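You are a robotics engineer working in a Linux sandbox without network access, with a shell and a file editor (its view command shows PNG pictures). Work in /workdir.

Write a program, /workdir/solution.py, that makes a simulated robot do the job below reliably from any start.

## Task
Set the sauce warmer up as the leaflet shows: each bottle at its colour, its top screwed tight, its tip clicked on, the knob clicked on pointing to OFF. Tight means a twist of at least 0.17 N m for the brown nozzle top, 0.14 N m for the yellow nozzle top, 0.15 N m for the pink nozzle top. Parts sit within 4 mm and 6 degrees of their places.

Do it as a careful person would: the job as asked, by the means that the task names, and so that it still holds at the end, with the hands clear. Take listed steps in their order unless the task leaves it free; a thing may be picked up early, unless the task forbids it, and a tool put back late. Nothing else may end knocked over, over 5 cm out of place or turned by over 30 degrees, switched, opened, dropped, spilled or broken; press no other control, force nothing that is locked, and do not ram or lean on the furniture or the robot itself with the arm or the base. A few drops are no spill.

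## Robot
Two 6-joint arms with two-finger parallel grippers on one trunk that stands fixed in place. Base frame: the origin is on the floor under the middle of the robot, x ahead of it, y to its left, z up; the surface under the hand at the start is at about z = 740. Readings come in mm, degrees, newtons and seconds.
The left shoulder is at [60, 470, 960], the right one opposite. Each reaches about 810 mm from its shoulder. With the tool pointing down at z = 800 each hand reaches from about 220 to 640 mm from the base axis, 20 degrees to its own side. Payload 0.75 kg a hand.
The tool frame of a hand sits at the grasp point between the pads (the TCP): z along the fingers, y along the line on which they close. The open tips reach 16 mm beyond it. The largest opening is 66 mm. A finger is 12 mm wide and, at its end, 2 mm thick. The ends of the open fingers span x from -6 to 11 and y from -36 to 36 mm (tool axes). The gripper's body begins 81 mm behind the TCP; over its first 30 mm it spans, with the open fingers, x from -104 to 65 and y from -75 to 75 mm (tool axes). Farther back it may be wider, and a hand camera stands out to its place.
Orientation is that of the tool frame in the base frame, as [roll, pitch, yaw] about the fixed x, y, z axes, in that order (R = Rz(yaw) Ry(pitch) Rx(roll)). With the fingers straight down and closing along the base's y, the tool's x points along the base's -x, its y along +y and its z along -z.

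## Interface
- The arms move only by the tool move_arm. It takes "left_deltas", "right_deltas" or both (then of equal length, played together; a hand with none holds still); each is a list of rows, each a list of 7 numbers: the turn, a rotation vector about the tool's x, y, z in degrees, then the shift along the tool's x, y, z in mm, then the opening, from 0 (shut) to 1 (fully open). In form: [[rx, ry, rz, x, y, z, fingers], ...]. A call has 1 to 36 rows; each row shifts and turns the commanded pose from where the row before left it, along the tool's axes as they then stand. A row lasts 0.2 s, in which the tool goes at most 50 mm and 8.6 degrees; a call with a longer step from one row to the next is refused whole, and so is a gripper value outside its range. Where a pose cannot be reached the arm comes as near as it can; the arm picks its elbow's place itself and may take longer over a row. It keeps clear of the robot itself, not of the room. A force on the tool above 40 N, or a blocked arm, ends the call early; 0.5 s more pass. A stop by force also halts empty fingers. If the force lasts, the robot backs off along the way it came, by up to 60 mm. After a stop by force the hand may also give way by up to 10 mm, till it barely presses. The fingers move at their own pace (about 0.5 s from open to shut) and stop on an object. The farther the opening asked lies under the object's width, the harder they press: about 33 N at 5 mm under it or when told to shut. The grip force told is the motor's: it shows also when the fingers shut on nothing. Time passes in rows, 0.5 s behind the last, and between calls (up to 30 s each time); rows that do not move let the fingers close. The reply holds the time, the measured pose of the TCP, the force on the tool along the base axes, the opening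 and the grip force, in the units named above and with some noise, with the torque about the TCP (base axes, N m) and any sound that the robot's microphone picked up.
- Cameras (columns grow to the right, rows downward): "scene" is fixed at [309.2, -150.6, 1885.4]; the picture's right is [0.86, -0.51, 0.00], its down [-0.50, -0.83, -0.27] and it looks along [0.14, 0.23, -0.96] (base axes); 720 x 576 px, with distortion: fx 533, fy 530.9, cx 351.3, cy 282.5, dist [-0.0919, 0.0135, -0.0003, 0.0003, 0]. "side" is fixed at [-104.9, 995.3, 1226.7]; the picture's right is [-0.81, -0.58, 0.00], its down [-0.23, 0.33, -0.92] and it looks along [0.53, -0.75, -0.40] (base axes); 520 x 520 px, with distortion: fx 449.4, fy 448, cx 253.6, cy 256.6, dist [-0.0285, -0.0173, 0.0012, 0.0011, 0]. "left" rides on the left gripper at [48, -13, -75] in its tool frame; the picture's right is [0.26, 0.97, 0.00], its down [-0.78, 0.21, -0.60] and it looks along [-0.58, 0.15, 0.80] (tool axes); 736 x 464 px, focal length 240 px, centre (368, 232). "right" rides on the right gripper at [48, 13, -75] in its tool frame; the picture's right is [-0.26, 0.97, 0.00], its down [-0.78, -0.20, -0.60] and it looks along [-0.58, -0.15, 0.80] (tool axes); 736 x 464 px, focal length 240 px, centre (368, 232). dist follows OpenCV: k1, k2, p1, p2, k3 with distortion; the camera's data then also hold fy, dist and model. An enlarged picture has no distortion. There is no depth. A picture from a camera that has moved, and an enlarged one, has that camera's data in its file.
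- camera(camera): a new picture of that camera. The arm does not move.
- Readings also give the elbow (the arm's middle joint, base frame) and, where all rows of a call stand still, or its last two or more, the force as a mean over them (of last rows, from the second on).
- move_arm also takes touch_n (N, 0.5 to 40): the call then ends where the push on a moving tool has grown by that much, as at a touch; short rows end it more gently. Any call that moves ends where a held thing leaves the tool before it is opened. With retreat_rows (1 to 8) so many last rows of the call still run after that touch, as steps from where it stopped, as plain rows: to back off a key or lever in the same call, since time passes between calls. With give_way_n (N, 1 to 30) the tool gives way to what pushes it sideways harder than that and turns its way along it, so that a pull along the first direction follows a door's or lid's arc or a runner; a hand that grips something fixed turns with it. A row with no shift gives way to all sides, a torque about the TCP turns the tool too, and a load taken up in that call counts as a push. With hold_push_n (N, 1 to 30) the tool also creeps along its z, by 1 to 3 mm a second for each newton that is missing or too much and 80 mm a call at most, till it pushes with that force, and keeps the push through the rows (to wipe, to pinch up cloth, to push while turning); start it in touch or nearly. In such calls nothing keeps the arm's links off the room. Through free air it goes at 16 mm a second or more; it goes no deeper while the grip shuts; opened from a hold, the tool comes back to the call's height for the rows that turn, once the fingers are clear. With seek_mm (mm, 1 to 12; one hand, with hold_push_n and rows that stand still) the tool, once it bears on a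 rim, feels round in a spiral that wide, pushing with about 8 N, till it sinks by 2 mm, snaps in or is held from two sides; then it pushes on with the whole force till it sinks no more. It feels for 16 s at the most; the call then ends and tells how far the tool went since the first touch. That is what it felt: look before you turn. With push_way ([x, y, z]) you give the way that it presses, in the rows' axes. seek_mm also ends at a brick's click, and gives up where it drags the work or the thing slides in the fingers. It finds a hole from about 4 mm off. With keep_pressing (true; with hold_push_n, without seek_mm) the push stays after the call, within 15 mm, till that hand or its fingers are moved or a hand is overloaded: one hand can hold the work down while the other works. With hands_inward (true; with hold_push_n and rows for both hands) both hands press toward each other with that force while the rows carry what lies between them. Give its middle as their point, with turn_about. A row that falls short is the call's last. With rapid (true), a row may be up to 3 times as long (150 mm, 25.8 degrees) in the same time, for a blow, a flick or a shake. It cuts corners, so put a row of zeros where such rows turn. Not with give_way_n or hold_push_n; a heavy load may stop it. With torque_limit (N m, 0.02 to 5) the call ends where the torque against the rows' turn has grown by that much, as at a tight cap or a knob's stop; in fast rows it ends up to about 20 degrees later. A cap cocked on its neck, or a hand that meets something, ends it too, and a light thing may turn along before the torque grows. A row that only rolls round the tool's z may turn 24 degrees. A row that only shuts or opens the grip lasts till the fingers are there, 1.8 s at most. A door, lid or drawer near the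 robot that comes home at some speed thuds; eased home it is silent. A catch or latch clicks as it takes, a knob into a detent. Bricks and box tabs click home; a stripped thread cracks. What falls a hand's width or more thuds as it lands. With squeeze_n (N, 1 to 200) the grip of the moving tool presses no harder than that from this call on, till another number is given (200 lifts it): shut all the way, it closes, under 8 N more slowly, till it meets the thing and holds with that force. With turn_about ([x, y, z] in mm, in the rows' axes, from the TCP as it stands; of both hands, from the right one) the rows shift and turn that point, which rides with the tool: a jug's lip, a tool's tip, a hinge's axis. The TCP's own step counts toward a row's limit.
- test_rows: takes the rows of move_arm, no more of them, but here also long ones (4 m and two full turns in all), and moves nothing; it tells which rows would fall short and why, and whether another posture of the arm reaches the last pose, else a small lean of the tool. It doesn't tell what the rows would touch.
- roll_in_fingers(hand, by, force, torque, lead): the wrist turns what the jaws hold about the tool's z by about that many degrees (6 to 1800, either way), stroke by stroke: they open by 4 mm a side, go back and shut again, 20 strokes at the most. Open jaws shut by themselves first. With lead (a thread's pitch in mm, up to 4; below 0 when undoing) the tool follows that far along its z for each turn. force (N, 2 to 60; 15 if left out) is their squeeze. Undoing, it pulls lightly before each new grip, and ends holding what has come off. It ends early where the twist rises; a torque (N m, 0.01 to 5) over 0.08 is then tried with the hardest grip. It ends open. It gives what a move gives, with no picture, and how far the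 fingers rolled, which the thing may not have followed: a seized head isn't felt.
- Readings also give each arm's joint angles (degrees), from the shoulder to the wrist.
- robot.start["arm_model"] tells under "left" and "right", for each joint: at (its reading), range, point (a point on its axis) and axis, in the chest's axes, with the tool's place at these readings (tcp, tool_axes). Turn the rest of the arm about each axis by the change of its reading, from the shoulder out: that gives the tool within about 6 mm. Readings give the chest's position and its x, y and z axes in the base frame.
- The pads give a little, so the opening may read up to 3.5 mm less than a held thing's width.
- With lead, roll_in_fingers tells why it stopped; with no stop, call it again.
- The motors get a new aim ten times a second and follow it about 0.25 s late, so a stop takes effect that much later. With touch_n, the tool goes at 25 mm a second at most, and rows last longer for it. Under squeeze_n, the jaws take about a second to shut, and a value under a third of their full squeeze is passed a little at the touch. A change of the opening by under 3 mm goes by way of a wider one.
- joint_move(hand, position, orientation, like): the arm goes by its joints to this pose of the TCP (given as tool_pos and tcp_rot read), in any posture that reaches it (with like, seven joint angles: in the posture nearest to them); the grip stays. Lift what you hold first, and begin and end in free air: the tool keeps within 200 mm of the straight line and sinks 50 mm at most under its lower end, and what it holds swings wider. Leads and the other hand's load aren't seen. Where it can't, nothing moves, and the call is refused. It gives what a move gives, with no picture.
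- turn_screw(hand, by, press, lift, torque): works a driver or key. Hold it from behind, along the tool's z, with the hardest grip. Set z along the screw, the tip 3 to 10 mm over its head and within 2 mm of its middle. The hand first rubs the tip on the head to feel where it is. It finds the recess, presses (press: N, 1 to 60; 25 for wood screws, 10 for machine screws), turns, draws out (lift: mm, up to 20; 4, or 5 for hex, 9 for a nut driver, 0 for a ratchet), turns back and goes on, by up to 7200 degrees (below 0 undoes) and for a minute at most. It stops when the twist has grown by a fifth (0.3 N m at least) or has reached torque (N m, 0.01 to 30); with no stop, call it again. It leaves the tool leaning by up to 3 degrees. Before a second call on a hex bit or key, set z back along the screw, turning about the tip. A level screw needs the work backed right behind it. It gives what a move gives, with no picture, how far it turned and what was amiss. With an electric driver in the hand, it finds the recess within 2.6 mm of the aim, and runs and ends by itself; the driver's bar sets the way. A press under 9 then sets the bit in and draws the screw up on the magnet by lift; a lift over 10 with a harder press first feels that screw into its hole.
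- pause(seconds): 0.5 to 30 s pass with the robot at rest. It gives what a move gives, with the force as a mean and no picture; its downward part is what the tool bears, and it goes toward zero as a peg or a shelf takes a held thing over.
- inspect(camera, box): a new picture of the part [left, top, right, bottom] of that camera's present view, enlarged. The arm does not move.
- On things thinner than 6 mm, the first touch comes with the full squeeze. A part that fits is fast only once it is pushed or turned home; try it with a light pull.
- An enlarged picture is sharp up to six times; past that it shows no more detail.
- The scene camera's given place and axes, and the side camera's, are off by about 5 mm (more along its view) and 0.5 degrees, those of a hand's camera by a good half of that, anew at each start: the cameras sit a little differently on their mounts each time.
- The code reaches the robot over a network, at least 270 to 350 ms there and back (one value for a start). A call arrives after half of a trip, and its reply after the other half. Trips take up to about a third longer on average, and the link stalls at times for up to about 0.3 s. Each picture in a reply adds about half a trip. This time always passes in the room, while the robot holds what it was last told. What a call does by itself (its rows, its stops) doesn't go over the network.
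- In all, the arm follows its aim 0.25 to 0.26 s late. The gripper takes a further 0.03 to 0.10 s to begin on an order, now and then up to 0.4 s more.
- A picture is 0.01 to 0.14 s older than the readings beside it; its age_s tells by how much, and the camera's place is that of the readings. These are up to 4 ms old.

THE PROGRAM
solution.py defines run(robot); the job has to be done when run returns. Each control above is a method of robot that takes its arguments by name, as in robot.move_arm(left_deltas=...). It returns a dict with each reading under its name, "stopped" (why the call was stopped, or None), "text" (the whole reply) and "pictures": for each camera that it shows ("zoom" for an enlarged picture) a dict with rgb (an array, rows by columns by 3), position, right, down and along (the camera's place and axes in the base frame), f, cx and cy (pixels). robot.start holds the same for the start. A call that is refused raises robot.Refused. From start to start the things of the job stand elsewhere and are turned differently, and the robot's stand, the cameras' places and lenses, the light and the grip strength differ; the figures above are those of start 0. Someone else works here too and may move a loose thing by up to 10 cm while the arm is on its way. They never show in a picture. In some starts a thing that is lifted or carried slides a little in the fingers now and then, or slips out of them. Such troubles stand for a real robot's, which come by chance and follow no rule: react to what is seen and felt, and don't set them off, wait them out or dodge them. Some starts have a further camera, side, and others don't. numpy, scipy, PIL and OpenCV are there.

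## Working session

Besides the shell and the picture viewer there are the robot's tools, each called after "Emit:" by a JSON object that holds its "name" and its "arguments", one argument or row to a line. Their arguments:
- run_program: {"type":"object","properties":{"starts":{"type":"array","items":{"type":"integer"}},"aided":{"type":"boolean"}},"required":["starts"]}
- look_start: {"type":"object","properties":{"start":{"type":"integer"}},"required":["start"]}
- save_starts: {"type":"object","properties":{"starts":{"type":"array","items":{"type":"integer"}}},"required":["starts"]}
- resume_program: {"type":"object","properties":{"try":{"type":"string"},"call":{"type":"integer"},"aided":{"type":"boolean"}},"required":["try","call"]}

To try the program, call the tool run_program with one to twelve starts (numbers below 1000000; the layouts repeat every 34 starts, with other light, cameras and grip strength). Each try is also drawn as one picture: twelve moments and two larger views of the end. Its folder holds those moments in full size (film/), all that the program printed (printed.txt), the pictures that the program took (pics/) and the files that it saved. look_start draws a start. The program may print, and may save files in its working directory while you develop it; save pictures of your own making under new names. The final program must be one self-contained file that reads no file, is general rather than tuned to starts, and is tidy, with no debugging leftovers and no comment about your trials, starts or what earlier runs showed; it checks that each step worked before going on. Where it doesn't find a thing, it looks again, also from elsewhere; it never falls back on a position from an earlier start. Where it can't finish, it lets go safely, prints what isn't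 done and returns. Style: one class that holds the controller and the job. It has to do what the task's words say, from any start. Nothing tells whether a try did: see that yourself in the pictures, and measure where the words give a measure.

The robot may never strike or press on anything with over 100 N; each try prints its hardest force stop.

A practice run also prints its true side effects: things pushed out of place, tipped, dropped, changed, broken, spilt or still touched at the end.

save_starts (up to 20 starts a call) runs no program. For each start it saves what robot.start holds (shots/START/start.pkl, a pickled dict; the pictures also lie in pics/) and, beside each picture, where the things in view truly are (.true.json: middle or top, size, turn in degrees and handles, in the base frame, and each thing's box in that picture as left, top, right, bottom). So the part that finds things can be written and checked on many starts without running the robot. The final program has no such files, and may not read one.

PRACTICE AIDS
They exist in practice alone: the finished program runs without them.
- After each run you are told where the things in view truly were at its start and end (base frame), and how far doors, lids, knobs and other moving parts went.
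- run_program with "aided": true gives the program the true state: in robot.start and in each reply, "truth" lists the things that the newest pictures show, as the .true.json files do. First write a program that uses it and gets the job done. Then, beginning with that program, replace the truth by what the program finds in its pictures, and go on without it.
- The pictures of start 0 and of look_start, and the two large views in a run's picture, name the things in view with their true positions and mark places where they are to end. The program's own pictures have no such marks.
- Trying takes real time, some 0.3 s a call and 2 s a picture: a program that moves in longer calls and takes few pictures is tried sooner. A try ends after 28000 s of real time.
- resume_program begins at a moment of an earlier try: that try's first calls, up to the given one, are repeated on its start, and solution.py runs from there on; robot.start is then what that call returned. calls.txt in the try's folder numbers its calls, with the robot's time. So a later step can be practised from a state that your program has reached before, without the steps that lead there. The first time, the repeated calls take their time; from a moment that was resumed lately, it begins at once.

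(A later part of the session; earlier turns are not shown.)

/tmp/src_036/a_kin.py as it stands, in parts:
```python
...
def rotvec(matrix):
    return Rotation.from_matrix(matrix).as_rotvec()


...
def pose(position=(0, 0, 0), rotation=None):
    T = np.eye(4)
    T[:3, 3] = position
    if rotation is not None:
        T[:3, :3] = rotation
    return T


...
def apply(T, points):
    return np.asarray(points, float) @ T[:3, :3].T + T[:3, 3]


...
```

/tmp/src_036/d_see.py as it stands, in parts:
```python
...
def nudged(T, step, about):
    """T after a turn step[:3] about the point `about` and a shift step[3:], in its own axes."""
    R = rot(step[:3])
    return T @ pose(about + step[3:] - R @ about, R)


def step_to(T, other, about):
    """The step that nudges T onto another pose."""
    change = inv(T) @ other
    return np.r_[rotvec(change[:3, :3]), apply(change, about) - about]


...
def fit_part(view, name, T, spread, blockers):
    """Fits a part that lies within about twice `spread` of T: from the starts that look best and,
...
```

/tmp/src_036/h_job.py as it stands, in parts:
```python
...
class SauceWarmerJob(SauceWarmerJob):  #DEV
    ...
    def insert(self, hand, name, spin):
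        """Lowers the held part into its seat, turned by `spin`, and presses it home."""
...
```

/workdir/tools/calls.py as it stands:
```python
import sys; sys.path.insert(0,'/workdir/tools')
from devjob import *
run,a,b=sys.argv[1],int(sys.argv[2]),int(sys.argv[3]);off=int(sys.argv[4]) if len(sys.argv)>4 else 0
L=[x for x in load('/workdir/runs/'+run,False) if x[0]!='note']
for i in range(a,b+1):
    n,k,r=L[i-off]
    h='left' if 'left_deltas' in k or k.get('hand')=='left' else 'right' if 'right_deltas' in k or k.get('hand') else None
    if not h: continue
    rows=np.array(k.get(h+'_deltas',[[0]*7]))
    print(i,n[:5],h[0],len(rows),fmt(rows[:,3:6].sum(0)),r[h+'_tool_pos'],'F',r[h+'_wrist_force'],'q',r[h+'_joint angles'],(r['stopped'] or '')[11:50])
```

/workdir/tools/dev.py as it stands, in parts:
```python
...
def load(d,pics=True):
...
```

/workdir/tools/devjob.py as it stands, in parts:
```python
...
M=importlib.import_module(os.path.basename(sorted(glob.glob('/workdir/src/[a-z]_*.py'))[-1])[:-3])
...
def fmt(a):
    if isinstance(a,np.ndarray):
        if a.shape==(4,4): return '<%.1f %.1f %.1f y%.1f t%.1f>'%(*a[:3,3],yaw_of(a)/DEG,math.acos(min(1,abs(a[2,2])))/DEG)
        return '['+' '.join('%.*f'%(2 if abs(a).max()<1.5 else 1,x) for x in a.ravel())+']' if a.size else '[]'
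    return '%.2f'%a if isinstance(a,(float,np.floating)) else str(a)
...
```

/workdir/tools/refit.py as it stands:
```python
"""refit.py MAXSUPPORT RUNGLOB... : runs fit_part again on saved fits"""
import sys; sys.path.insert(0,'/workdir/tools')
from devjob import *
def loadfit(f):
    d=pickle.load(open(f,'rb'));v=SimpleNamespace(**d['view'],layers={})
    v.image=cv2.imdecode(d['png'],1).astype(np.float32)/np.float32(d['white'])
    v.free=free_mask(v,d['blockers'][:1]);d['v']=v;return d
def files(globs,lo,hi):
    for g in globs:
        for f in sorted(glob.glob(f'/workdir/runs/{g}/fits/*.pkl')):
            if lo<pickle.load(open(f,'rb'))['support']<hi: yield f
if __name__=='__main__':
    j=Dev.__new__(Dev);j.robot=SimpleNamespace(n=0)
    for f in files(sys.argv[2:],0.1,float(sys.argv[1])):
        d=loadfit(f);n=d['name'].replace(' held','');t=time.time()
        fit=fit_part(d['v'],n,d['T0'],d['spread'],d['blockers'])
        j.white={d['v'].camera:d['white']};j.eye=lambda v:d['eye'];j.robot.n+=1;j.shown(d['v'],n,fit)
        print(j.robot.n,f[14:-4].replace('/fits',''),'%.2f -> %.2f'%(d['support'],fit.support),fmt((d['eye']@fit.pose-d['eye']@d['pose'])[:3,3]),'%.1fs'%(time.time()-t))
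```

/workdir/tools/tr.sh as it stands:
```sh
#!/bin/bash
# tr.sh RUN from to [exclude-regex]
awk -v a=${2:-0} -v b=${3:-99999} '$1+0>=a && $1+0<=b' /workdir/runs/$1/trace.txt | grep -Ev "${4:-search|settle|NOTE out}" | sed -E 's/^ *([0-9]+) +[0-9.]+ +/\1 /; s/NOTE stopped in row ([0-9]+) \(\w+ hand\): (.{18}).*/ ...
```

```bash
cd /workdir && grep -h "moved?" runs/036_*/trace.txt | cut -c12-60 | paste - - - ; grep -H "FAILED\|LOST" runs/036_*/trace.txt | cut -c1-220; grep "SAVED tight yellow" runs/036_start190/trace.txt; tools/tr.sh 036_start190 505 560 'settle|NOTE out|sunk|pressed' | cut -c1-150;  tools/tr.sh 036_start193 40 150 'settle|NOTE out|pressed' | cut -c1-150
```

```text
 moved? 0.40 0.40 0.30 [0.00 0.00 0.00]	 moved? 0.48 0.48 0.37 [0.00 0.00 0.00]	 moved? 0.46 0.46 0.37 [0.00 0.00 0.00]
 moved? 0.43 0.43 0.36 [0.00 0.00 0.00]	 moved? 0.49 0.49 0.36 [0.00 0.00 0.00]	 moved? 0.51 0.51 0.41 [0.00 0.00 0.00]
 moved? 0.42 0.42 0.39 [0.00 0.00 0.00]	 moved? 0.42 0.42 0.38 [0.00 0.00 0.00]	 moved? 0.44 0.44 0.43 [0.00 0.00 0.00]
 moved? 0.47 0.47 0.44 [0.00 0.00 0.00]	 moved? 0.50 0.50 0.33 [0.00 0.00 0.00]	 moved? 0.51 0.51 0.34 [0.00 0.00 0.00]
 moved? 0.50 0.50 0.34 [0.00 0.00 0.00]	 moved? 0.47 0.47 0.33 [0.00 0.00 0.00]	 moved? 0.37 0.37 0.35 [0.00 0.00 0.00]
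 moved? 0.43 0.43 0.39 [0.00 0.00 0.00]		
runs/036_start190/trace.txt: 449 1011.7 FAILED fetch:403 < place:209 < assemble:331 < work:367 no hand can get at the pink top or its place
runs/036_start190/trace.txt: 471 1066.3 FAILED fetch:403 < place:209 < assemble:331 < work:367 no hand can get at the pink top or its place
runs/036_start190/trace.txt: 541 1262.3 FAILED fetch:403 < place:209 < assemble:331 < work:367 no hand can get at the pink top or its place
runs/036_start190/trace.txt: 571 1338.9 FAILED fetch:403 < place:209 < assemble:331 < work:367 no hand can get at the pink top or its place
runs/036_start191/trace.txt:  79  190.5 LOST plate <478.4 438.7 881.4 y78.7 t1.3>
runs/036_start191/trace.txt:  79  190.5 FAILED lose:101 < send:114 < follow:136 < travel:276 < place:211 < assemble:331 < work:367 the plate slipped out of the left hand
runs/036_start193/trace.txt: 150  342.5 FAILED check_held:51 < insert:108 < place:212 < assemble:331 < work:367 the pan isn't seen in the left hand
runs/036_start193/trace.txt: 152  344.6 LOST pan <466.5 137.1 850.3 y-90.4 t2.3>
runs/036_start193/trace.txt: 152  344.6 FAILED lose:101 < free_hands:349 < work:366 the pan slipped out of the left hand
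 421  948.7 SAVED tight yellow top
509 search pink top 0.55 <325.3 -9.9 740.0 y0.0 t0.0>
509 search fallen pink top 0.70 <329.5 -8.3 745.9 y111.2 t27.9>
509 plan pink top 4.45 left True <0.2 0.0 22.7 y-165.0 t8.0> <557.3 205.9 905.5 y-79.5 t0.0>
511 measure pink top 0.20 1.00 <329.8 -7.5 746.2 y111.2 t28.0> [0.29 0.74 0.33] 
517 search pink top 0.61 <319.8 -4.3 740.0 y0.0 t0.0>
517 search fallen pink top 0.69 <329.1 -8.2 747.2 y118.7 t28.3>
517 plan pink top 4.92 left True <0.2 0.0 22.7 y-165.0 t8.0> <557.3 205.9 905.5 y-79.5 t0.0>
519 measure pink top 0.21 1.00 <329.6 -6.7 745.9 y118.7 t28.4> [0.41 1.43 -1.23] 
525 search pink top 0.59 <319.0 -4.3 740.0 y0.0 t0.0>
525 search fallen pink top 0.69 <326.8 -5.5 747.0 y113.5 t14.3>
525 plan pink top 2.09 left True <-0.2 -0.0 22.7 y15.0 t8.0> <557.3 205.9 905.5 y100.5 t0.0>
527 measure pink top 0.26 1.00 <325.5 -5.4 747.0 y113.5 t14.2> [-1.33 0.09 0.05] 
533 search pink top 0.59 <319.6 -5.5 740.0 y0.0 t0.0>
533 search fallen pink top 0.69 <328.8 -3.9 745.1 y-168.6 t12.3>
533 plan pink top 2.26 left True <-0.1 0.1 22.7 y-30.0 t8.0> <557.3 205.9 905.5 y145.5 t0.0>
535 measure pink top 0.31 1.00 <328.8 -4.7 745.5 y-168.6 t12.2> [0.07 -0.79 0.40] 
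541 search pink top 0.58 <320.4 -6.5 740.0 y0.0 t0.0>
541 search fallen pink top 0.75 <318.4 0.5 765.7 y162.3 t50.7>
541 plan pink top inf
541 FAILED fetch:403 < place:209 < assemble:331 < work:367 no hand can get at the pink top or its place
541 SAVED failed541
551 search pink top 0.61 <326.4 -0.1 740.0 y0.0 t0.0>
551 search fallen pink top 0.65 <331.8 -1.1 746.3 y130.7 t28.3>
554 measure housing 0.72 0.32 <554.0 242.8 740.7 y-94.3 t0.5> [0.73 -0.43 -0.09] 
556 measure plate 0.78 0.66 <560.0 274.1 835.6 y-94.7 t0.2> [-3.7 -1.3 0.6] 
557 measure brown top 0.71 1.00 <566.7 344.9 898.7 y-94.7 t0.2> [0.91 0.10 -0.32] 
557 lean brown top [1.01 0.05]
559 measure plate 0.74 0.70 <560.3 273.9 835.4 y-94.6 t0.2> [-3.5 -1.5 0.4] 
560 measure yellow top 0.77 1.00 <560.1 273.3 898.8 y-94.6 t0.3> [-0.19 -0.57 -0.30] 
560 lean yellow top [-0.04 -0.70]
41 first [0.83 0.88 0.74 0.73 0.77 0.82 0.83 0.79] [0.42 0.50 0.96 0.76 0.82 0.89 0.65 1.00]
41 first [0.44 0.39 0.44 0.43 0.37 0.42 0.49 0.43] [0.54 0.64 0.96 0.70 0.81 0.81 0.73 1.00]
41 calibrate 9 12.50 [0.5 0.0 -0.4 -1.7 -0.3 -3.1] [-0.55 -0.19 -0.06 0.38 1.09 -0.20] [0.97 0.09 0.33] [0.7 -2.4 0.7] [-1.2 -0.7 -2.8]
41 search leaflet 0.58 <717.0 136.0 740.0 y-87.7 t0.0>
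41 search plate 0.53 <438.3 420.0 740.0 y69.0 t0.0>
41 search pan 0.51 <695.0 523.3 740.0 y94.6 t0.0>
41 search pink bottle 0.55 <690.5 -213.3 740.0 y0.0 t0.0>
41 search yellow bottle 0.56 <542.0 -149.0 740.0 y0.0 t0.0>
41 search brown bottle 0.50 <544.4 -257.9 740.0 y0.0 t0.0>
41 calibrate 63 162.90 [0.5 -0.1 -0.1 -1.8 -0.2 -3.1] [-0.55 0.00 -0.43 0.68 1.44 -0.17] [1.20 0.30 0.36] [0.6 -2.3 0.7] [-1.6 0.0 -3.7]
41 search pink top 0.62 <354.5 -234.3 740.0 y0.0 t0.0>
41 search yellow top 0.67 <346.9 -59.0 740.0 y0.0 t0.0>
41 search brown top 0.42 <375.5 -120.0 740.0 y0.0 t0.0>
41 search knob 0.58 <278.1 -1.5 740.0 y108.0 t0.0>
41 calibrate 85 139.20 [0.5 -0.1 -0.1 -1.8 -0.2 -3.1] [-0.48 0.03 -0.44 0.63 1.44 -0.13] [1.25 0.33 0.42] [0.6 -2.2 0.8] [-4.3 -2.1 -3.0]
41 search pink tip 0.60 <363.7 113.3 740.0 y0.0 t0.0>
41 search yellow tip 0.59 <679.7 -297.3 740.0 y0.0 t0.0>
41 search brown tip 0.46 <570.3 -44.0 740.0 y0.0 t0.0>
41 table [261.5 -304.1] [814.2 638.7] 210.47
41 labels [2.1 0.0 0.0 0.3 8.4 0.0 0.1 0.0 5.9] {'brown': -1, 'yellow': 0, 'pink': 1}
41 SAVED survey
43 measure housing 0.86 0.60 <470.3 101.4 740.2 y-91.9 t0.2> [0.43 0.61 0.23] 
43 slide <470.3 101.4 740.2 y-91.9 t0.2> <450.8 117.1 740.3 y-91.9 t0.2>
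45 measure housing 0.73 0.55 <470.8 101.9 740.1 y-91.8 t0.4> [0.50 0.47 -0.08] 
48 shut 24.30 33.40 [-0.06 -0.88 0.57]
49 slid [-3.9  2.6 -0. ] <400.6 104.0 819.9 y88.4 t1.1> F [22.5 -23.1 -6.6] Mz 0.070 op 24.40
50 slid [-0.7  0.1 -0. ] <397.4 106.5 819.9 y88.3 t1.1> F [22.4 -23.1 -6.3] Mz 0.008 op 24.40
56 measure housing 0.81 0.60 <452.3 117.0 740.1 y-91.7 t0.6> [-0.57 0.21 -1.46] 
56 slide <452.3 117.0 740.1 y-91.7 t0.6> <450.8 117.1 740.3 y-91.9 t0.2>
56 aside yellow bottle 3.01 right <0.4 0.4 114.5 y-135.0 t6.0> <281.5 -60.0 740.0 y-0.0 t0.0>
59 measure yellow bottle 0.83 1.00 <540.3 -147.3 741.0 y-0.0 t0.2> [0.29 -0.05 0.99] 
62 shut 50.90 32.70 [0.20 -0.08 0.73]
64 held yellow bottle 0.70 0.99 [-1.10 -0.04 -0.83] [-0.02 0.14 -0.00] 50.90
66 held yellow bottle 0.64 0.99 [0.06 0.07 0.03] [-0.02 0.01 -0.00] 50.90
68 set down [-1.19 -0.20 0.96]
72 aside brown tip 8.55 right <-1.3 -5.0 23.7 y-105.0 t32.0> <282.4 120.0 740.0 y15.0 t0.0>
74 measure brown tip 0.74 1.00 <570.7 -42.3 739.9 y-0.0 t0.1> [0.4 1.7 -0.1] 
77 shut 12.40 33.20 [0.9 1.7 1.4]
79 held brown tip 0.91 0.70 [-2.1 -0.1 -0.7] [-0.02 0.15 -0.00] 12.40
81 held brown tip 0.92 0.70 [-0.09 -0.02 0.14] [-0.05 0.21 0.00] 12.40
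83 set down [0.63 0.85 -0.37]
87 slide <452.3 117.0 740.1 y-91.7 t0.6> <470.3 101.4 740.2 y-91.9 t0.2>
90 measure housing 0.73 0.55 <452.3 117.3 740.1 y-91.6 t0.5> [-0.02 0.38 -0.02] 
93 shut 24.30 32.80 [0.18 0.28 -0.71]
94 slid [ 2.8 -1.6 -0. ] <413.4 92.6 822.3 y89.0 t0.4> F [-21.0 21.3 -10.0] Mz -0.149 op 24.40
100 measure housing 0.86 0.61 <464.0 104.2 740.3 y-90.6 t0.4> [-1.4 0.3 -1.8] 
100 slide <464.0 104.2 740.3 y-90.6 t0.4> <470.3 101.4 740.2 y-91.9 t0.2>
100 plan pan 6.68 left True <0.2 45.8 83.7 y180.0 t8.0> <470.7 136.0 760.4 y-90.6 t0.0>
102 measure pan 0.71 0.52 <686.9 526.1 742.6 y94.5 t0.6> [-3.1 2.2 2.6] 
105 shut 2.50 33.00 [0.05 0.18 -0.31]
107 held pan 0.70 0.41 [-0.05 0.69 -0.36] [-2.4 -0.1 0.2] 2.50
110 held pan 0.54 0.43 [0.3 -0.2 2.2] [-0.46 -0.08 -0.04] 2.50
111 moved? 0.42 0.42 0.39 [0.00 0.00 0.00]
116 held pan 0.54 0.42 [-0.10 -0.39 -0.60] [2.5 0.6 0.4] 2.70
116 sunk -1.0 off [-5.5  4. ] <515.7 136.8 902.1 y89.7 t8.0> F [-16.6 10.9 -2.8] Mz -0.049 op 2.70
118 held pan 0.56 0.40 [0.11 -0.16 0.59] [0.90 0.57 0.32] 2.50
118 sunk -1.7 off [-4.3  3.4] <517.8 135.3 901.7 y89.5 t8.1> F [-10.6 7.0 -4.7] Mz -0.001 op 2.50
120 held pan 0.58 0.38 [-0.09 -0.18 -0.76] [0.04 0.24 0.36] 2.50
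120 sunk -0.1 off [-5.2  5.6] <517.1 136.8 898.5 y89.6 t8.0> F [13.1 -8.0 -3.8] Mz -0.051 op 2.50
122 held pan 0.54 0.36 [0.03 -0.22 -0.10] [0.17 0.14 -0.12] 2.50
122 sunk -2.8 off [-3.3  1.3] <518.6 133.1 902.6 y89.4 t8.3> F [6.1 -4.9 -6.6] Mz -0.118 op 2.50
124 held pan 0.58 0.36 [-0.11 -0.07 -0.75] [-0.25 -0.06 0.02] 2.50
124 sunk -0.4 off [-3.6  1.5] <517.7 133.0 899.9 y89.3 t8.0> F [12.5 -9.2 -4.9] Mz 0.026 op 2.50
128 held pan 0.44 0.35 [0.02 0.03 0.13] [-0.27 0.26 0.21] 2.50
129 moved? 0.42 0.42 0.38 [0.00 0.00 0.00]
137 held pan 0.56 0.35 [-0.26 0.24 -1.25] [1.6 0.2 -0.1] 2.50
137 sunk -0.0 off [-4.5  1.5] <515.6 136.0 901.5 y90.9 t9.1> F [-2.1 1.1 2.8] Mz 0.059 op 2.50
139 held pan 0.46 0.34 [0.17 -0.67 0.00] [0.40 -0.17 -0.37] 2.50
139 sunk 2.0 off [-3.8 -0. ] <517.0 134.8 900.0 y90.6 t9.3> F [1.2 -0.5 2.9] Mz 0.044 op 2.50
141 held pan 0.55 0.35 [-0.34 0.87 -0.96] [-0.04 0.19 0.48] 2.50
141 sunk 3.1 off [-5.   1.4] <515.6 135.8 896.1 y91.2 t9.0> F [1.7 -1.0 -2.2] Mz 0.121 op 2.50
143 held pan 0.43 0.34 [0.19 -0.71 0.02] [-0.09 0.18 -0.24] 2.50
143 sunk 2.5 off [-3.4 -1.9] <516.5 132.4 899.0 y90.1 t9.5> F [2.7 -3.1 -5.9] Mz 0.065 op 2.50
145 held pan 0.40 0.33 [-0.00 -0.16 -0.22] [-0.10 0.57 0.15] 2.50
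145 sunk 4.4 off [-3.1 -5.5] <516.8 129.6 897.8 y90.5 t9.9> F [14.3 -11.0 -5.3] Mz 0.240 op 2.50
146 home [  4.2 -15.1  26. ] <517.8 123.2 869.8 y89.7 t12.9> F [1.9 -0.9 28.9] Mz -0.048 op 3.40
150 held pan 0.25 0.35 [0.19 0.18 1.12] [-2.1 0.5 -0.1] 2.50
150 FAILED check_held:51 < insert:108 < place:212 < assemble:331 < work:367 the pan isn't seen in the left hand
150 SAVED failed150
```

```bash
cd /workdir && tools/tr.sh 036_start190 421 450 'settle|NOTE out|sunk|pressed' | cut -c1-150; python3 tools/calls.py 036_start190 432 440 | cut -c1-120; cat tools/mont.py | head; ls runs/036_start190/fits/04[234]*.jpg; python3 - <<'E'
import cv2,numpy as np,glob
fs=sorted(glob.glob('runs/036_start190/fits/04[234]*.jpg'))[-4:]+[f'runs/036_start193/fits/{n:04d}_pan_held.jpg' for n in (107,110,128,150)]+['runs/036_start190/fits/0535_pink_top.jpg']
ims=[cv2.resize(cv2.imread(f),(552,348)) for f in fs]
cv2.imwrite('view/m.png',np.vstack([np.hstack(ims[k:k+3]) for k in range(0,9,3)]))
E
```

```text
421 measure yellow top 0.77 1.00 <559.9 273.2 898.7 y-94.8 t0.3> [-2.3 -0.3 -0.7] 
421 seated yellow top [-2.2 -0.2 -0.7] -0.57 0.00
421 SAVED tight yellow top
421 plan pink top 2.28 right False <1.4 1.4 21.7 y-135.0 t0.0> <325.9 0.0 740.0 y15.0 t0.0>
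424 measure pink top 0.76 1.00 <538.3 -189.4 740.4 y0.0 t0.2> [0.22 -0.84 0.36] 
429 shut 38.40 21.00 [-0.11 -0.60 -0.89]
431 held pink top 0.75 0.90 [-0.51 0.04 -0.77] [0.13 -0.74 -0.00] 38.40
433 held pink top 0.75 0.90 [-0.04 -0.11 -0.15] [0.25 -0.15 0.00] 38.20
436 set down [0.13 0.43 -1.13]
440 plan pink top 1.74 left True <0.0 -0.2 22.7 y105.0 t8.0> <557.3 205.9 905.5 y10.5 t0.0>
443 measure pink top 0.22 1.00 <326.7 -2.9 740.4 y15.0 t0.2> [1.0 -3.2 0.4] 
449 search pink top 0.64 <327.1 -3.9 740.0 y0.0 t0.0>
449 search fallen pink top 0.76 <318.0 1.0 765.1 y-172.3 t54.5>
449 plan pink top inf
449 FAILED fetch:403 < place:209 < assemble:331 < work:367 no hand can get at the pink top or its place
449 SAVED failed449
432 move_ r 17 [-27.0 288.8 -0.4] [327.9, -3.9, 779.6] F [1.8, 2.8, 4.4] q [61.9, 50.8, 0.0, 63.8, -5.1, 67.1, 0.0] 
434 move_ r 5 [-6.4 0.7 8.9] [328.6, -1.4, 766.9] F [-9.7, -16.5, 3.7] q [61.9, 52.7, 0.0, 62.6, -5.1, 66.5, -0.2] 
435 move_ r 3 [0.0 -1.1 -13.9] [326.6, -1.9, 764.7] F [8.5, 15.8, -4.7] q [61.9, 52.7, 0.0, 63.1, -4.8, 66.1, -0.2] 
436 move_ r 6 [8.6 2.0 31.5] [326.2, -3.9, 755.8] F [2.9, 5.9, 8.2] q [61.9, 53.2, 0.0, 64.0, -4.9, 64.6, -0.4] 
437 joint r 1 [0.00 0.00 0.00] [325.9, -4.1, 755.7] F [2.5, 4.0, -2.7] q [61.9, 53.2, 0.0, 64.0, -4.9, 64.7, -0.4] 
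438 move_ r 3 [0.00 0.00 0.00] [326.2, -3.5, 755.6] F [6.8, 12.4, -1.9] q [61.9, 53.2, 0.0, 64.1, -4.9, 64.4, -0.4] 
439 move_ r 4 [-5.5 -2.8 -31.7] [326.0, -3.3, 774.1] F [0.0, 2.3, -6.5] q [61.9, 51.2, 0.0, 64.1, -4.7, 66.3, -0.5] 
440 move_ r 7 [1.3 -4.9 -52.0] [326.4, -4.3, 825.3] F [-2.2, -3.2, -7.3] q [61.9, 46.6, 0.0, 62.5, -4.7, 72.7, -0.6] 
import sys,cv2,numpy as np
def mont(ims,cols,out,scale=1.0,labels=None):
    ims=[cv2.imread(i) if isinstance(i,str) else i for i in ims]
    ims=[cv2.resize(i,None,fx=scale,fy=scale,interpolation=cv2.INTER_AREA if scale<1 else cv2.INTER_CUBIC) for i in ims]
    h=max(i.shape[0] for i in ims);w=max(i.shape[1] for i in ims)
    rows=(len(ims)+cols-1)//cols
    M=np.zeros((rows*h,cols*w,3),np.uint8)
    for k,i in enumerate(ims):
        if i.ndim==2: i=cv2.cvtColor(i,cv2.COLOR_GRAY2BGR)
        i=i.copy()
runs/036_start190/fits/0421_yellow_top.jpg
runs/036_start190/fits/0424_pink_top.jpg
runs/036_start190/fits/0431_pink_top_held.jpg
runs/036_start190/fits/0433_pink_top_held.jpg
runs/036_start190/fits/0443_pink_top.jpg
```

View /workdir/view/m.png

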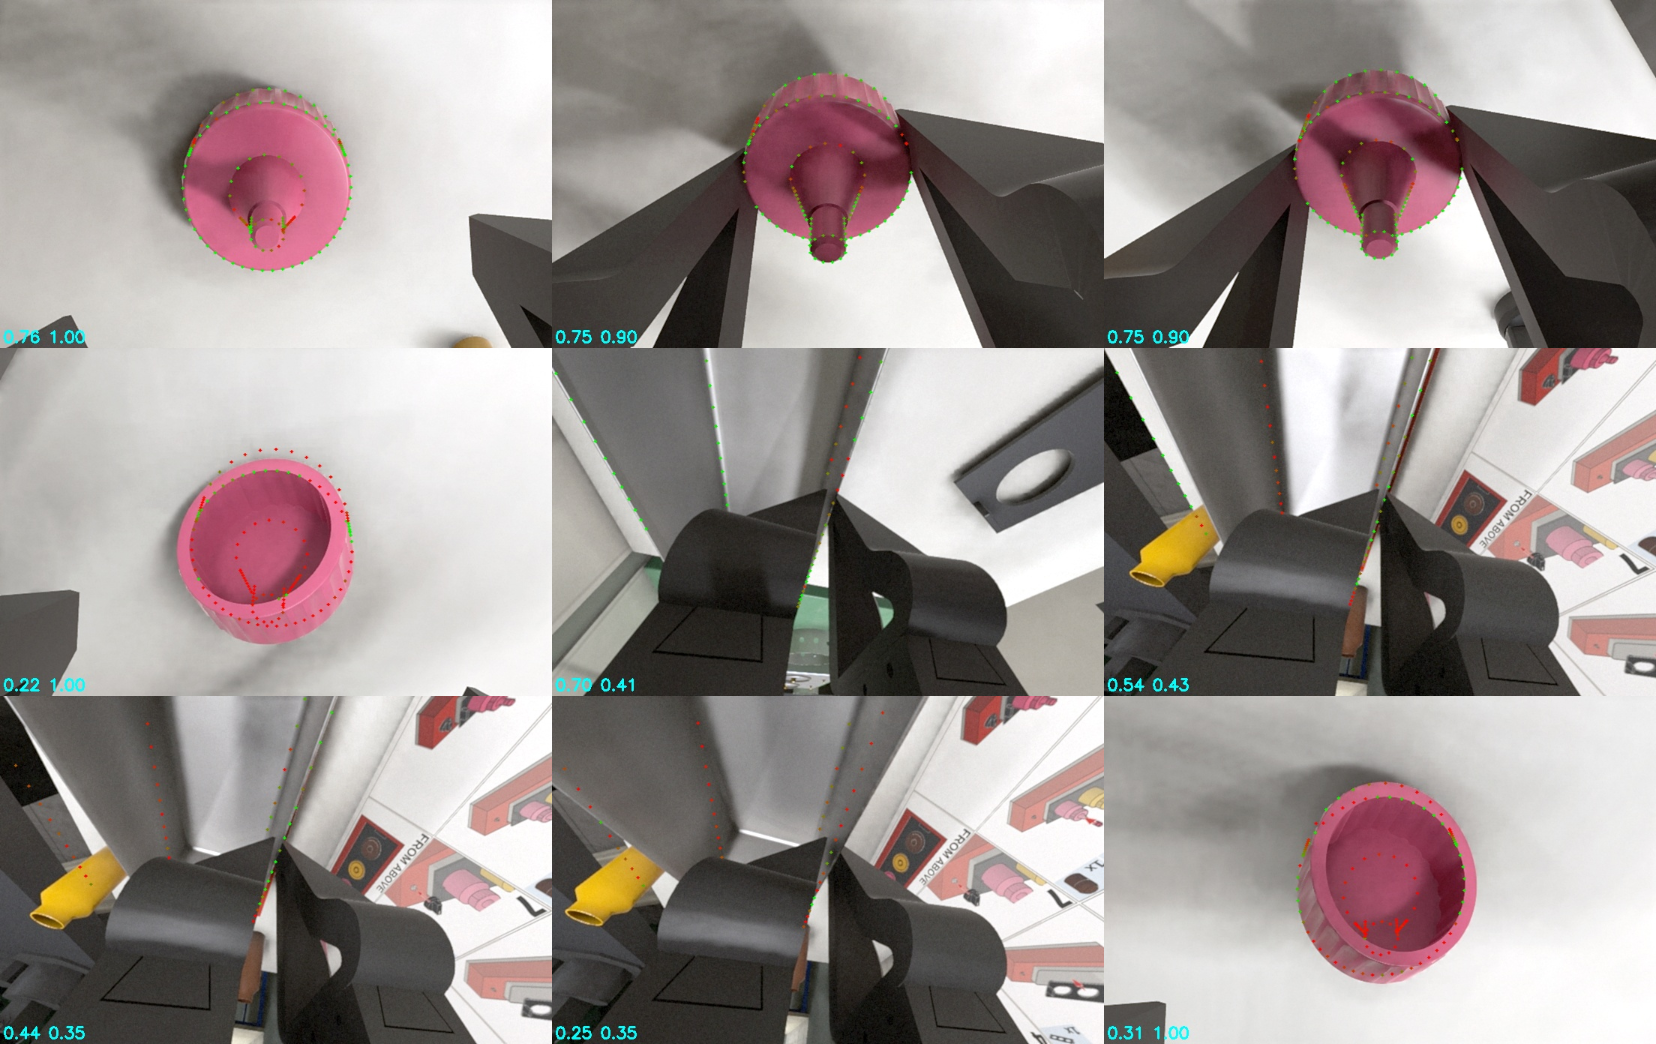

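```bash
cd /workdir && python3 - <<'E'
import sys; sys.path.insert(0,'tools')
from devjob import *
L=[x for x in load('runs/036_start190',False) if x[0]!='note']
for n in range(429,443):
    k,a,r=L[n];print(n,k,r.get('clock'),r.get('right_opening'),r.get('right_gripper_force'),r.get('right_tool_pos'),r.get('left_tool_pos'),[l for l in r['text'].split('\n') if 'heard' in l])
L=[x for x in load('runs/036_start193',False) if x[0]!='note']
for n in list(range(105,117))+list(range(146,154)):
    k,a,r=L[n];print(n,k,r.get('clock'),r.get('left_opening'),r.get('left_gripper_force'),r.get('left_tool_pos'),[l for l in r['text'].split('\n') if 'heard' in l])
E
tools/tr.sh 036_start193 150 200 'settle|NOTE out|pressed' | cut -c1-150
```

```text
429 move_arm 968.0 38.4 21.0 [536.9, -193.0, 758.4] [270.5, 517.2, 1089.4] []
430 move_arm 970.1 38.4 21.0 [538.1, -192.1, 778.0] [270.4, 517.2, 1089.4] []
431 inspect None None None None None []
432 move_arm 975.1 38.2 20.7 [327.9, -3.9, 779.6] [270.2, 517.3, 1089.6] []
433 inspect None None None None None []
434 move_arm 977.6 38.2 21.1 [328.6, -1.4, 766.9] [270.2, 517.4, 1089.7] []
435 move_arm 979.1 38.2 20.6 [326.6, -1.9, 764.7] [270.1, 517.4, 1089.8] []
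436 move_arm 981.1 38.2 21.0 [326.2, -3.9, 755.8] [270.1, 517.4, 1089.8] []
437 joint_move 982.2 38.2 21.1 [325.9, -4.1, 755.7] [270.1, 517.4, 1089.9] []
438 move_arm 983.9 56.2 0.1 [326.2, -3.5, 755.6] [270.0, 517.4, 1089.9] []
439 move_arm 985.6 56.2 0.0 [326.0, -3.3, 774.1] [270.0, 517.4, 1090.0] []
440 move_arm 987.8 56.2 0.1 [326.4, -4.3, 825.3] [269.8, 517.3, 1090.1] []
441 move_arm 993.1 66.0 0.0 [264.5, -482.3, 1085.9] [269.7, 517.4, 1090.4] []
442 move_arm 998.4 66.0 0.1 [263.5, -482.5, 1084.9] [322.0, 0.0, 831.6] []
105 move_arm 249.3 2.5 33.0 [640.2, 523.7, 825.5] []
106 move_arm 251.4 2.5 33.2 [637.5, 523.6, 837.3] []
107 inspect None None None None []
108 move_arm 260.6 2.5 32.9 [494.7, 156.0, 986.3] []
109 move_arm 262.6 2.5 33.1 [514.8, 139.9, 921.5] []
110 inspect None None None None []
111 camera None None None None []
112 move_arm 266.7 2.5 33.3 [514.9, 138.6, 908.2] []
113 move_arm 268.1 2.5 32.6 [516.2, 136.9, 908.3] []
114 move_arm 269.5 2.5 33.2 [516.0, 136.9, 910.6] []
115 move_arm 271.7 2.7 33.2 [515.0, 138.5, 899.8] []
116 inspect None None None None []
146 move_arm 336.8 3.4 33.1 [516.6, 124.5, 867.4] []
147 joint_move 337.9 3.3 32.8 [516.1, 124.2, 867.5] []
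148 move_arm 340.3 2.7 32.3 [512.4, 123.2, 879.9] []
149 move_arm 342.5 2.5 33.5 [515.3, 137.8, 927.5] []
150 inspect None None None None []
151 joint_move 344.6 2.5 33.0 [515.4, 137.7, 927.6] []
152 inspect None None None None []
153 joint_move 346.6 2.5 33.6 [515.6, 137.8, 928.3] []
150 held pan 0.25 0.35 [0.19 0.18 1.12] [-2.1 0.5 -0.1] 2.50
150 FAILED check_held:51 < insert:108 < place:212 < assemble:331 < work:367 the pan isn't seen in the left hand
150 SAVED failed150
152 held pan 0.25 0.35 [-0.07 0.28 -0.05] [-1.6 0.1 0.0] 2.50
152 LOST pan <466.5 137.1 850.3 y-90.4 t2.3>
152 FAILED lose:101 < free_hands:349 < work:366 the pan slipped out of the left hand
152 SAVED failed152
161 search pan 0.25 <354.8 156.8 740.0 y90.5 t0.0>
161 search fallen pan 0.60 <468.2 156.5 794.4 y-90.3 t17.7>
163 measure housing 0.88 0.25 <464.1 103.9 740.2 y-90.6 t0.4> [0.12 -0.33 -0.09] 
163 plan pan 5.31 left True <2.0 -45.8 82.7 y180.0 t0.0> <470.7 135.7 760.3 y-90.6 t0.0>
165 measure pan 0.77 0.71 <468.6 159.6 796.1 y-90.2 t18.3> [0.3 3.1 1.6] 
169 shut 2.70 33.20 [1.03 0.11 0.94]
171 held pan 0.69 0.46 [-0.11 -0.25 -0.37] [2.1 0.7 -0.1] 2.50
173 held pan 0.72 0.47 [-0.31 -0.08 0.77] [0.62 0.50 -0.01] 2.50
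174 moved? 0.44 0.44 0.43 [0.00 0.00 0.00]
180 held pan 0.73 0.47 [-0.57 0.00 0.09] [0.17 0.15 0.02] 2.50
180 sunk 8.1 off [-2.2  1.1] <423.9 135.3 897.9 y89.5 t1.8> F [-6.3 5.3 -1.4] Mz 0.051 op 2.50
181 home [1.1 0.5 0.9] <425.4 136.4 845.2 y89.5 t3.4> F [6.0 -4.5 16.6] Mz 0.021 op 2.50
187 measure pan 0.84 0.61 <469.1 137.2 762.0 y-90.6 t0.8> [-1.6 1.4 1.7] 
187 seated pan [-1.1 1.5 1.7] 2.54 0.01
187 SAVED pan
187 plan plate 0.72 left True <35.5 -2.0 20.7 y90.0 t0.0> <470.3 137.3 835.8 y89.4 t0.0>
189 measure plate 0.75 0.82 <436.7 421.5 741.8 y69.7 t0.1> [0.3 0.7 1.8] 
192 shut 15.80 33.10 [0.81 -0.22 0.98]
194 held plate 0.73 0.42 [0.27 -0.00 -0.26] [0.02 -0.07 0.34] 15.80
196 held plate 0.75 0.42 [-0.01 0.09 -0.02] [0.04 0.07 -0.00] 15.80
197 moved? 0.47 0.47 0.44 [0.00 0.00 0.00]
```

```bash
cd /workdir && cat > solution.py <<'E'
import sys; sys.path.insert(0,'/workdir/tools')
from devjob import *
def run(robot):
    L=[x for x in load('/workdir/runs/036_start190',False) if x[0]!='note']
    def show(n):
        r=robot.camera(camera='right');print(n,[(t['centre'],t['tilt']) for t in r['truth'] if t['name']=='pink nozzle top'])
    show(438)
    for n in (439,440):
        getattr(robot,L[n][0])(**L[n][1]);show(n)
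E
sed -n 436,441p runs/036_start190/calls.txt | cut -c1-100; python3 - <<'E'
import sys; sys.path.insert(0,'tools')
from refit import *
L=[x for x in load('runs/036_start191',False) if x[0]!='note']
print([L[n][2].get('left_opening') for n in range(78,82)])
for n in (107,110,116,128,150):
    d=loadfit(f'runs/036_start193/fits/{n:04d}_pan_held.pkl');M=MOUNT['left'];grip=M@d['T0'];body=SHAPES['pan']
    moves = np.array([step_to(grip, nudged(np.eye(4), step, PADS) @ grip, body.middle) * 1e3 for step in np.eye(6) / 1e3]).T
    for sp in ([1.5,7,.5,7,.5,7],[4,7,.5,7,.5,7],[4,10,1,12,.5,12]):
        f=fit_part(d['v'],'pan',d['T0'],moves*(np.array(sp)*([DEG]*3+[1]*3)),d['blockers']);c=M@f.pose@inv(grip)
        print(n,sp,'%.2f'%f.support,fmt(apply(c,PADS)-PADS),fmt(rotvec(c[:3,:3])/DEG))
E
```

```text
436 981.1 s move_arm
437 982.2 s joint_move
438 983.9 s move_arm
439 985.6 s move_arm
440 987.8 s move_arm
441 993.1 s move_arm
[None, 0.0, 0.0, 13.9]
107 [1.5, 7, 0.5, 7, 0.5, 7] 0.71 [0.05 0.69 -0.47] [-2.4 -0.1 0.2]
107 [4, 7, 0.5, 7, 0.5, 7] 0.71 [0.12 0.68 -0.55] [-2.4 -0.1 0.2]
107 [4, 10, 1, 12, 0.5, 12] 0.70 [0.41 0.66 -0.65] [-2.5 -0.1 0.2]
110 [1.5, 7, 0.5, 7, 0.5, 7] 0.59 [0.9 0.9 2.8] [0.77 0.03 -0.02]
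110 [4, 7, 0.5, 7, 0.5, 7] 0.60 [0.9 0.9 2.9] [0.79 0.03 -0.02]
110 [4, 10, 1, 12, 0.5, 12] 0.75 [1.3 0.5 -9.8] [-7.3 0.0 1.0]
116 [1.5, 7, 0.5, 7, 0.5, 7] 0.51 [5.7 0.2 6.3] [-0.5 8.0 -0.1]
116 [4, 7, 0.5, 7, 0.5, 7] 0.65 [0.53 0.62 -1.24] [-5.8 7.2 0.1]
116 [4, 10, 1, 12, 0.5, 12] 0.55 [-1.6 -0.4 0.3] [2.9 0.6 0.5]
128 [1.5, 7, 0.5, 7, 0.5, 7] 0.47 [-0.08 0.03 0.20] [-0.27 0.33 0.20]
128 [4, 7, 0.5, 7, 0.5, 7] 0.47 [1.0 -0.4 -2.9] [-0.23 0.08 0.08]
128 [4, 10, 1, 12, 0.5, 12] 0.54 [-3.9 0.3 -5.9] [-0.5 -1.6 -1.0]
150 [1.5, 7, 0.5, 7, 0.5, 7] 0.43 [-3.0 0.2 -3.0] [0.1 15.6 0.3]
150 [4, 7, 0.5, 7, 0.5, 7] 0.28 [-1.3 0.0 -4.1] [0.1 6.2 0.1]
150 [4, 10, 1, 12, 0.5, 12] 0.51 [1.38 0.41 1.27] [-1.4 20.6 1.2]
```

Emit:
{"name": "resume_program", "arguments": {
  "try": "036_start190",
  "call": 438,
  "aided": true
}}

```text
start 190: the program ran to its end; ended at 990 s after 5 calls; force stops 2, the hardest at 40 N; side effects: sw berry top is still touched; picture: runs/037_start190/film.png
truly, at the start (base frame, mm): warmer housing middle [554.0, 238.0, 788.0], turned -95.0 degrees; water pan middle [608.0, 637.0, 782.0], turned -69.0 degrees; bottle plate middle [421.0, 555.0, 757.0], turned -102.0 degrees; brown squeeze bottle middle [483.0, -284.0, 814.0], turned -24.0 degrees; yellow squeeze bottle middle [575.0, -18.0, 814.0], turned -88.0 degrees; pink squeeze bottle middle [643.0, -106.0, 814.0], turned 50.0 degrees; brown nozzle top middle [413.0, 116.0, 761.0], turned -130.0 degrees; brown tip cap middle [480.0, -106.0, 749.0], turned 27.0 degrees; yellow nozzle top middle [412.0, -86.0, 761.0], turned 38.0 degrees; yellow tip cap middle [552.0, -112.0, 749.0], turned 4.0 degrees; pink nozzle top middle [535.0, -194.0, 761.0], turned -134.0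 degrees; pink tip cap middle [338.0, -109.0, 749.0], turned -91.0 degrees; thermostat knob middle [342.0, 117.0, 753.0], turned 50.0 degrees
truly, at the end (base frame, mm): warmer housing middle [554.0, 238.0, 788.0], turned -95.0 degrees; water pan middle [561.0, 270.0, 802.0], turned -95.0 degrees; bottle plate middle [560.0, 269.0, 851.0], turned -95.0 degrees; brown squeeze bottle middle [567.0, 340.0, 838.0], turned 95.0 degrees; yellow squeeze bottle middle [560.0, 269.0, 838.0], turned 107.0 degrees; pink squeeze bottle middle [554.0, 199.0, 838.0], turned 46.0 degrees; brown nozzle top middle [567.0, 340.0, 921.0], turned -51.0 degrees; brown tip cap middle [480.0, -106.0, 749.0], turned 27.0 degrees; yellow nozzle top middle [560.0, 269.0, 921.0], turned 145.0 degrees; yellow tip cap middle [552.0, -112.0, 749.0], turned 4.0 degrees; pink nozzle top middle [315.0, -1.0, 832.0], turned -120.0 degrees; pink tip cap middle [338.0, -109.0, 749.0], turned -91.0 degrees; thermostat knob middle [342.0, 117.0, 753.0], turned 50.0 degrees
438 [([315.0, 1.0, 761.0], 1)]
439 [([315.0, 0.0, 779.0], 3)]
440 [([315.0, -1.0, 832.0], 4)]
```

```bash
cd /workdir && cat > solution.py <<'E'
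import sys; sys.path.insert(0,'/workdir/tools')
from devjob import *
def run(robot):
    def show(n):
        r=robot.camera(camera='right');print(n,[(t['centre'],t['tilt']) for t in r['truth'] if t['name']=='pink nozzle top'])
    def mv(z,o,y=0,n=3): robot.move_arm(right_deltas=[[0,0,0,0,y/n,z/n,o/66]]*n)
    mv(-30,56);show('up');robot.inspect(camera='right',box=[208,150,528,350])
    mv(29,56);show('down')
    mv(0,66);show('open')
    mv(-30,66);show('up')
E
```

```text
(no output)
```

Emit:
{"name": "resume_program", "arguments": {
  "try": "036_start190",
  "call": 438,
  "aided": true
}}

```text
start 190: the program ran to its end; ended at 993 s after 9 calls; force stops 0; side effects: none; picture: runs/038_start190/film.png
truly, at the start (base frame, mm): warmer housing middle [554.0, 238.0, 788.0], turned -95.0 degrees; water pan middle [608.0, 637.0, 782.0], turned -69.0 degrees; bottle plate middle [421.0, 555.0, 757.0], turned -102.0 degrees; brown squeeze bottle middle [483.0, -284.0, 814.0], turned -24.0 degrees; yellow squeeze bottle middle [575.0, -18.0, 814.0], turned -88.0 degrees; pink squeeze bottle middle [643.0, -106.0, 814.0], turned 50.0 degrees; brown nozzle top middle [413.0, 116.0, 761.0], turned -130.0 degrees; brown tip cap middle [480.0, -106.0, 749.0], turned 27.0 degrees; yellow nozzle top middle [412.0, -86.0, 761.0], turned 38.0 degrees; yellow tip cap middle [552.0, -112.0, 749.0], turned 4.0 degrees; pink nozzle top middle [535.0, -194.0, 761.0], turned -134.0 degrees; pink tip cap middle [338.0, -109.0, 749.0], turned -91.0 degrees; thermostat knob middle [342.0, 117.0, 753.0], turned 50.0 degrees
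truly, at the end (base frame, mm): warmer housing middle [554.0, 238.0, 788.0], turned -95.0 degrees; water pan middle [561.0, 270.0, 802.0], turned -95.0 degrees; bottle plate middle [560.0, 269.0, 851.0], turned -95.0 degrees; brown squeeze bottle middle [567.0, 340.0, 838.0], turned 95.0 degrees; yellow squeeze bottle middle [560.0, 269.0, 838.0], turned 107.0 degrees; pink squeeze bottle middle [554.0, 199.0, 838.0], turned 46.0 degrees; brown nozzle top middle [567.0, 340.0, 921.0], turned -51.0 degrees; brown tip cap middle [480.0, -106.0, 749.0], turned 27.0 degrees; yellow nozzle top middle [560.0, 269.0, 921.0], turned 145.0 degrees; yellow tip cap middle [552.0, -112.0, 749.0], turned 4.0 degrees; pink nozzle top middle [314.0, -2.0, 761.0], turned -120.0 degrees; pink tip cap middle [338.0, -109.0, 749.0], turned -91.0 degrees; thermostat knob middle [342.0, 117.0, 753.0], turned 50.0 degrees
up [([314.0, -2.0, 761.0], 0)]
down [([314.0, -2.0, 761.0], 0)]
open [([314.0, -2.0, 761.0], 0)]
up [([314.0, -2.0, 761.0], 0)]
```

```bash
cd /workdir && cat > solution.py <<'E'
import sys; sys.path.insert(0,'/workdir/tools')
from devjob import *
def run(robot):
    L=[x for x in load('/workdir/runs/036_start190',False) if x[0]!='note']
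    def show(n):
        r=robot.camera(camera='right');print(n,[(t['centre'],t['tilt']) for t in r['truth'] if t['name']=='pink nozzle top'])
    def mv(z,o,y=0,n=3): robot.move_arm(right_deltas=[[0,0,0,0,y/n,z/n,o/66]]*n)
    show(438);robot.move_arm(**L[439][1]);show('up');cv2.imwrite('cling.png',robot.inspect(camera='right',box=[208,150,528,350])['pictures']['zoom']['rgb'][...,::-1])
    robot.move_arm(right_deltas=[[-v for v in r[:6]]+r[6:] for r in L[439][1]['right_deltas']]);show('down')
    mv(0,66);show('open')
    robot.move_arm(right_deltas=[r[:6]+[1] for r in L[439][1]['right_deltas']]);show('up')
E
```

```text
(no output)
```

Emit:
{"name": "resume_program", "arguments": {
  "try": "036_start190",
  "call": 438,
  "aided": true
}}

```text
start 190: the program ran to its end; ended at 994 s after 10 calls; force stops 0; side effects: none; picture: runs/039_start190/film.png
truly, at the start (base frame, mm): warmer housing middle [554.0, 238.0, 788.0], turned -95.0 degrees; water pan middle [608.0, 637.0, 782.0], turned -69.0 degrees; bottle plate middle [421.0, 555.0, 757.0], turned -102.0 degrees; brown squeeze bottle middle [483.0, -284.0, 814.0], turned -24.0 degrees; yellow squeeze bottle middle [575.0, -18.0, 814.0], turned -88.0 degrees; pink squeeze bottle middle [643.0, -106.0, 814.0], turned 50.0 degrees; brown nozzle top middle [413.0, 116.0, 761.0], turned -130.0 degrees; brown tip cap middle [480.0, -106.0, 749.0], turned 27.0 degrees; yellow nozzle top middle [412.0, -86.0, 761.0], turned 38.0 degrees; yellow tip cap middle [552.0, -112.0, 749.0], turned 4.0 degrees; pink nozzle top middle [535.0, -194.0, 761.0], turned -134.0 degrees; pink tip cap middle [338.0, -109.0, 749.0], turned -91.0 degrees; thermostat knob middle [342.0, 117.0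, 753.0], turned 50.0 degrees
truly, at the end (base frame, mm): warmer housing middle [554.0, 238.0, 788.0], turned -95.0 degrees; water pan middle [561.0, 270.0, 802.0], turned -95.0 degrees; bottle plate middle [560.0, 269.0, 851.0], turned -95.0 degrees; brown squeeze bottle middle [567.0, 340.0, 838.0], turned 95.0 degrees; yellow squeeze bottle middle [560.0, 269.0, 838.0], turned 107.0 degrees; pink squeeze bottle middle [554.0, 199.0, 838.0], turned 46.0 degrees; brown nozzle top middle [567.0, 340.0, 921.0], turned -51.0 degrees; brown tip cap middle [480.0, -106.0, 749.0], turned 27.0 degrees; yellow nozzle top middle [560.0, 269.0, 921.0], turned 145.0 degrees; yellow tip cap middle [552.0, -112.0, 749.0], turned 4.0 degrees; pink nozzle top middle [313.0, 7.0, 761.0], turned -117.0 degrees; pink tip cap middle [338.0, -109.0, 749.0], turned -91.0 degrees; thermostat knob middle [342.0, 117.0, 753.0], turned 50.0 degrees
438 [([315.0, 1.0, 761.0], 1)]
up [([315.0, 1.0, 780.0], 3)]
down [([317.0, 4.0, 774.0], 4)]
open [([314.0, 6.0, 764.0], 10)]
up [([313.0, 7.0, 761.0], 0)]
```

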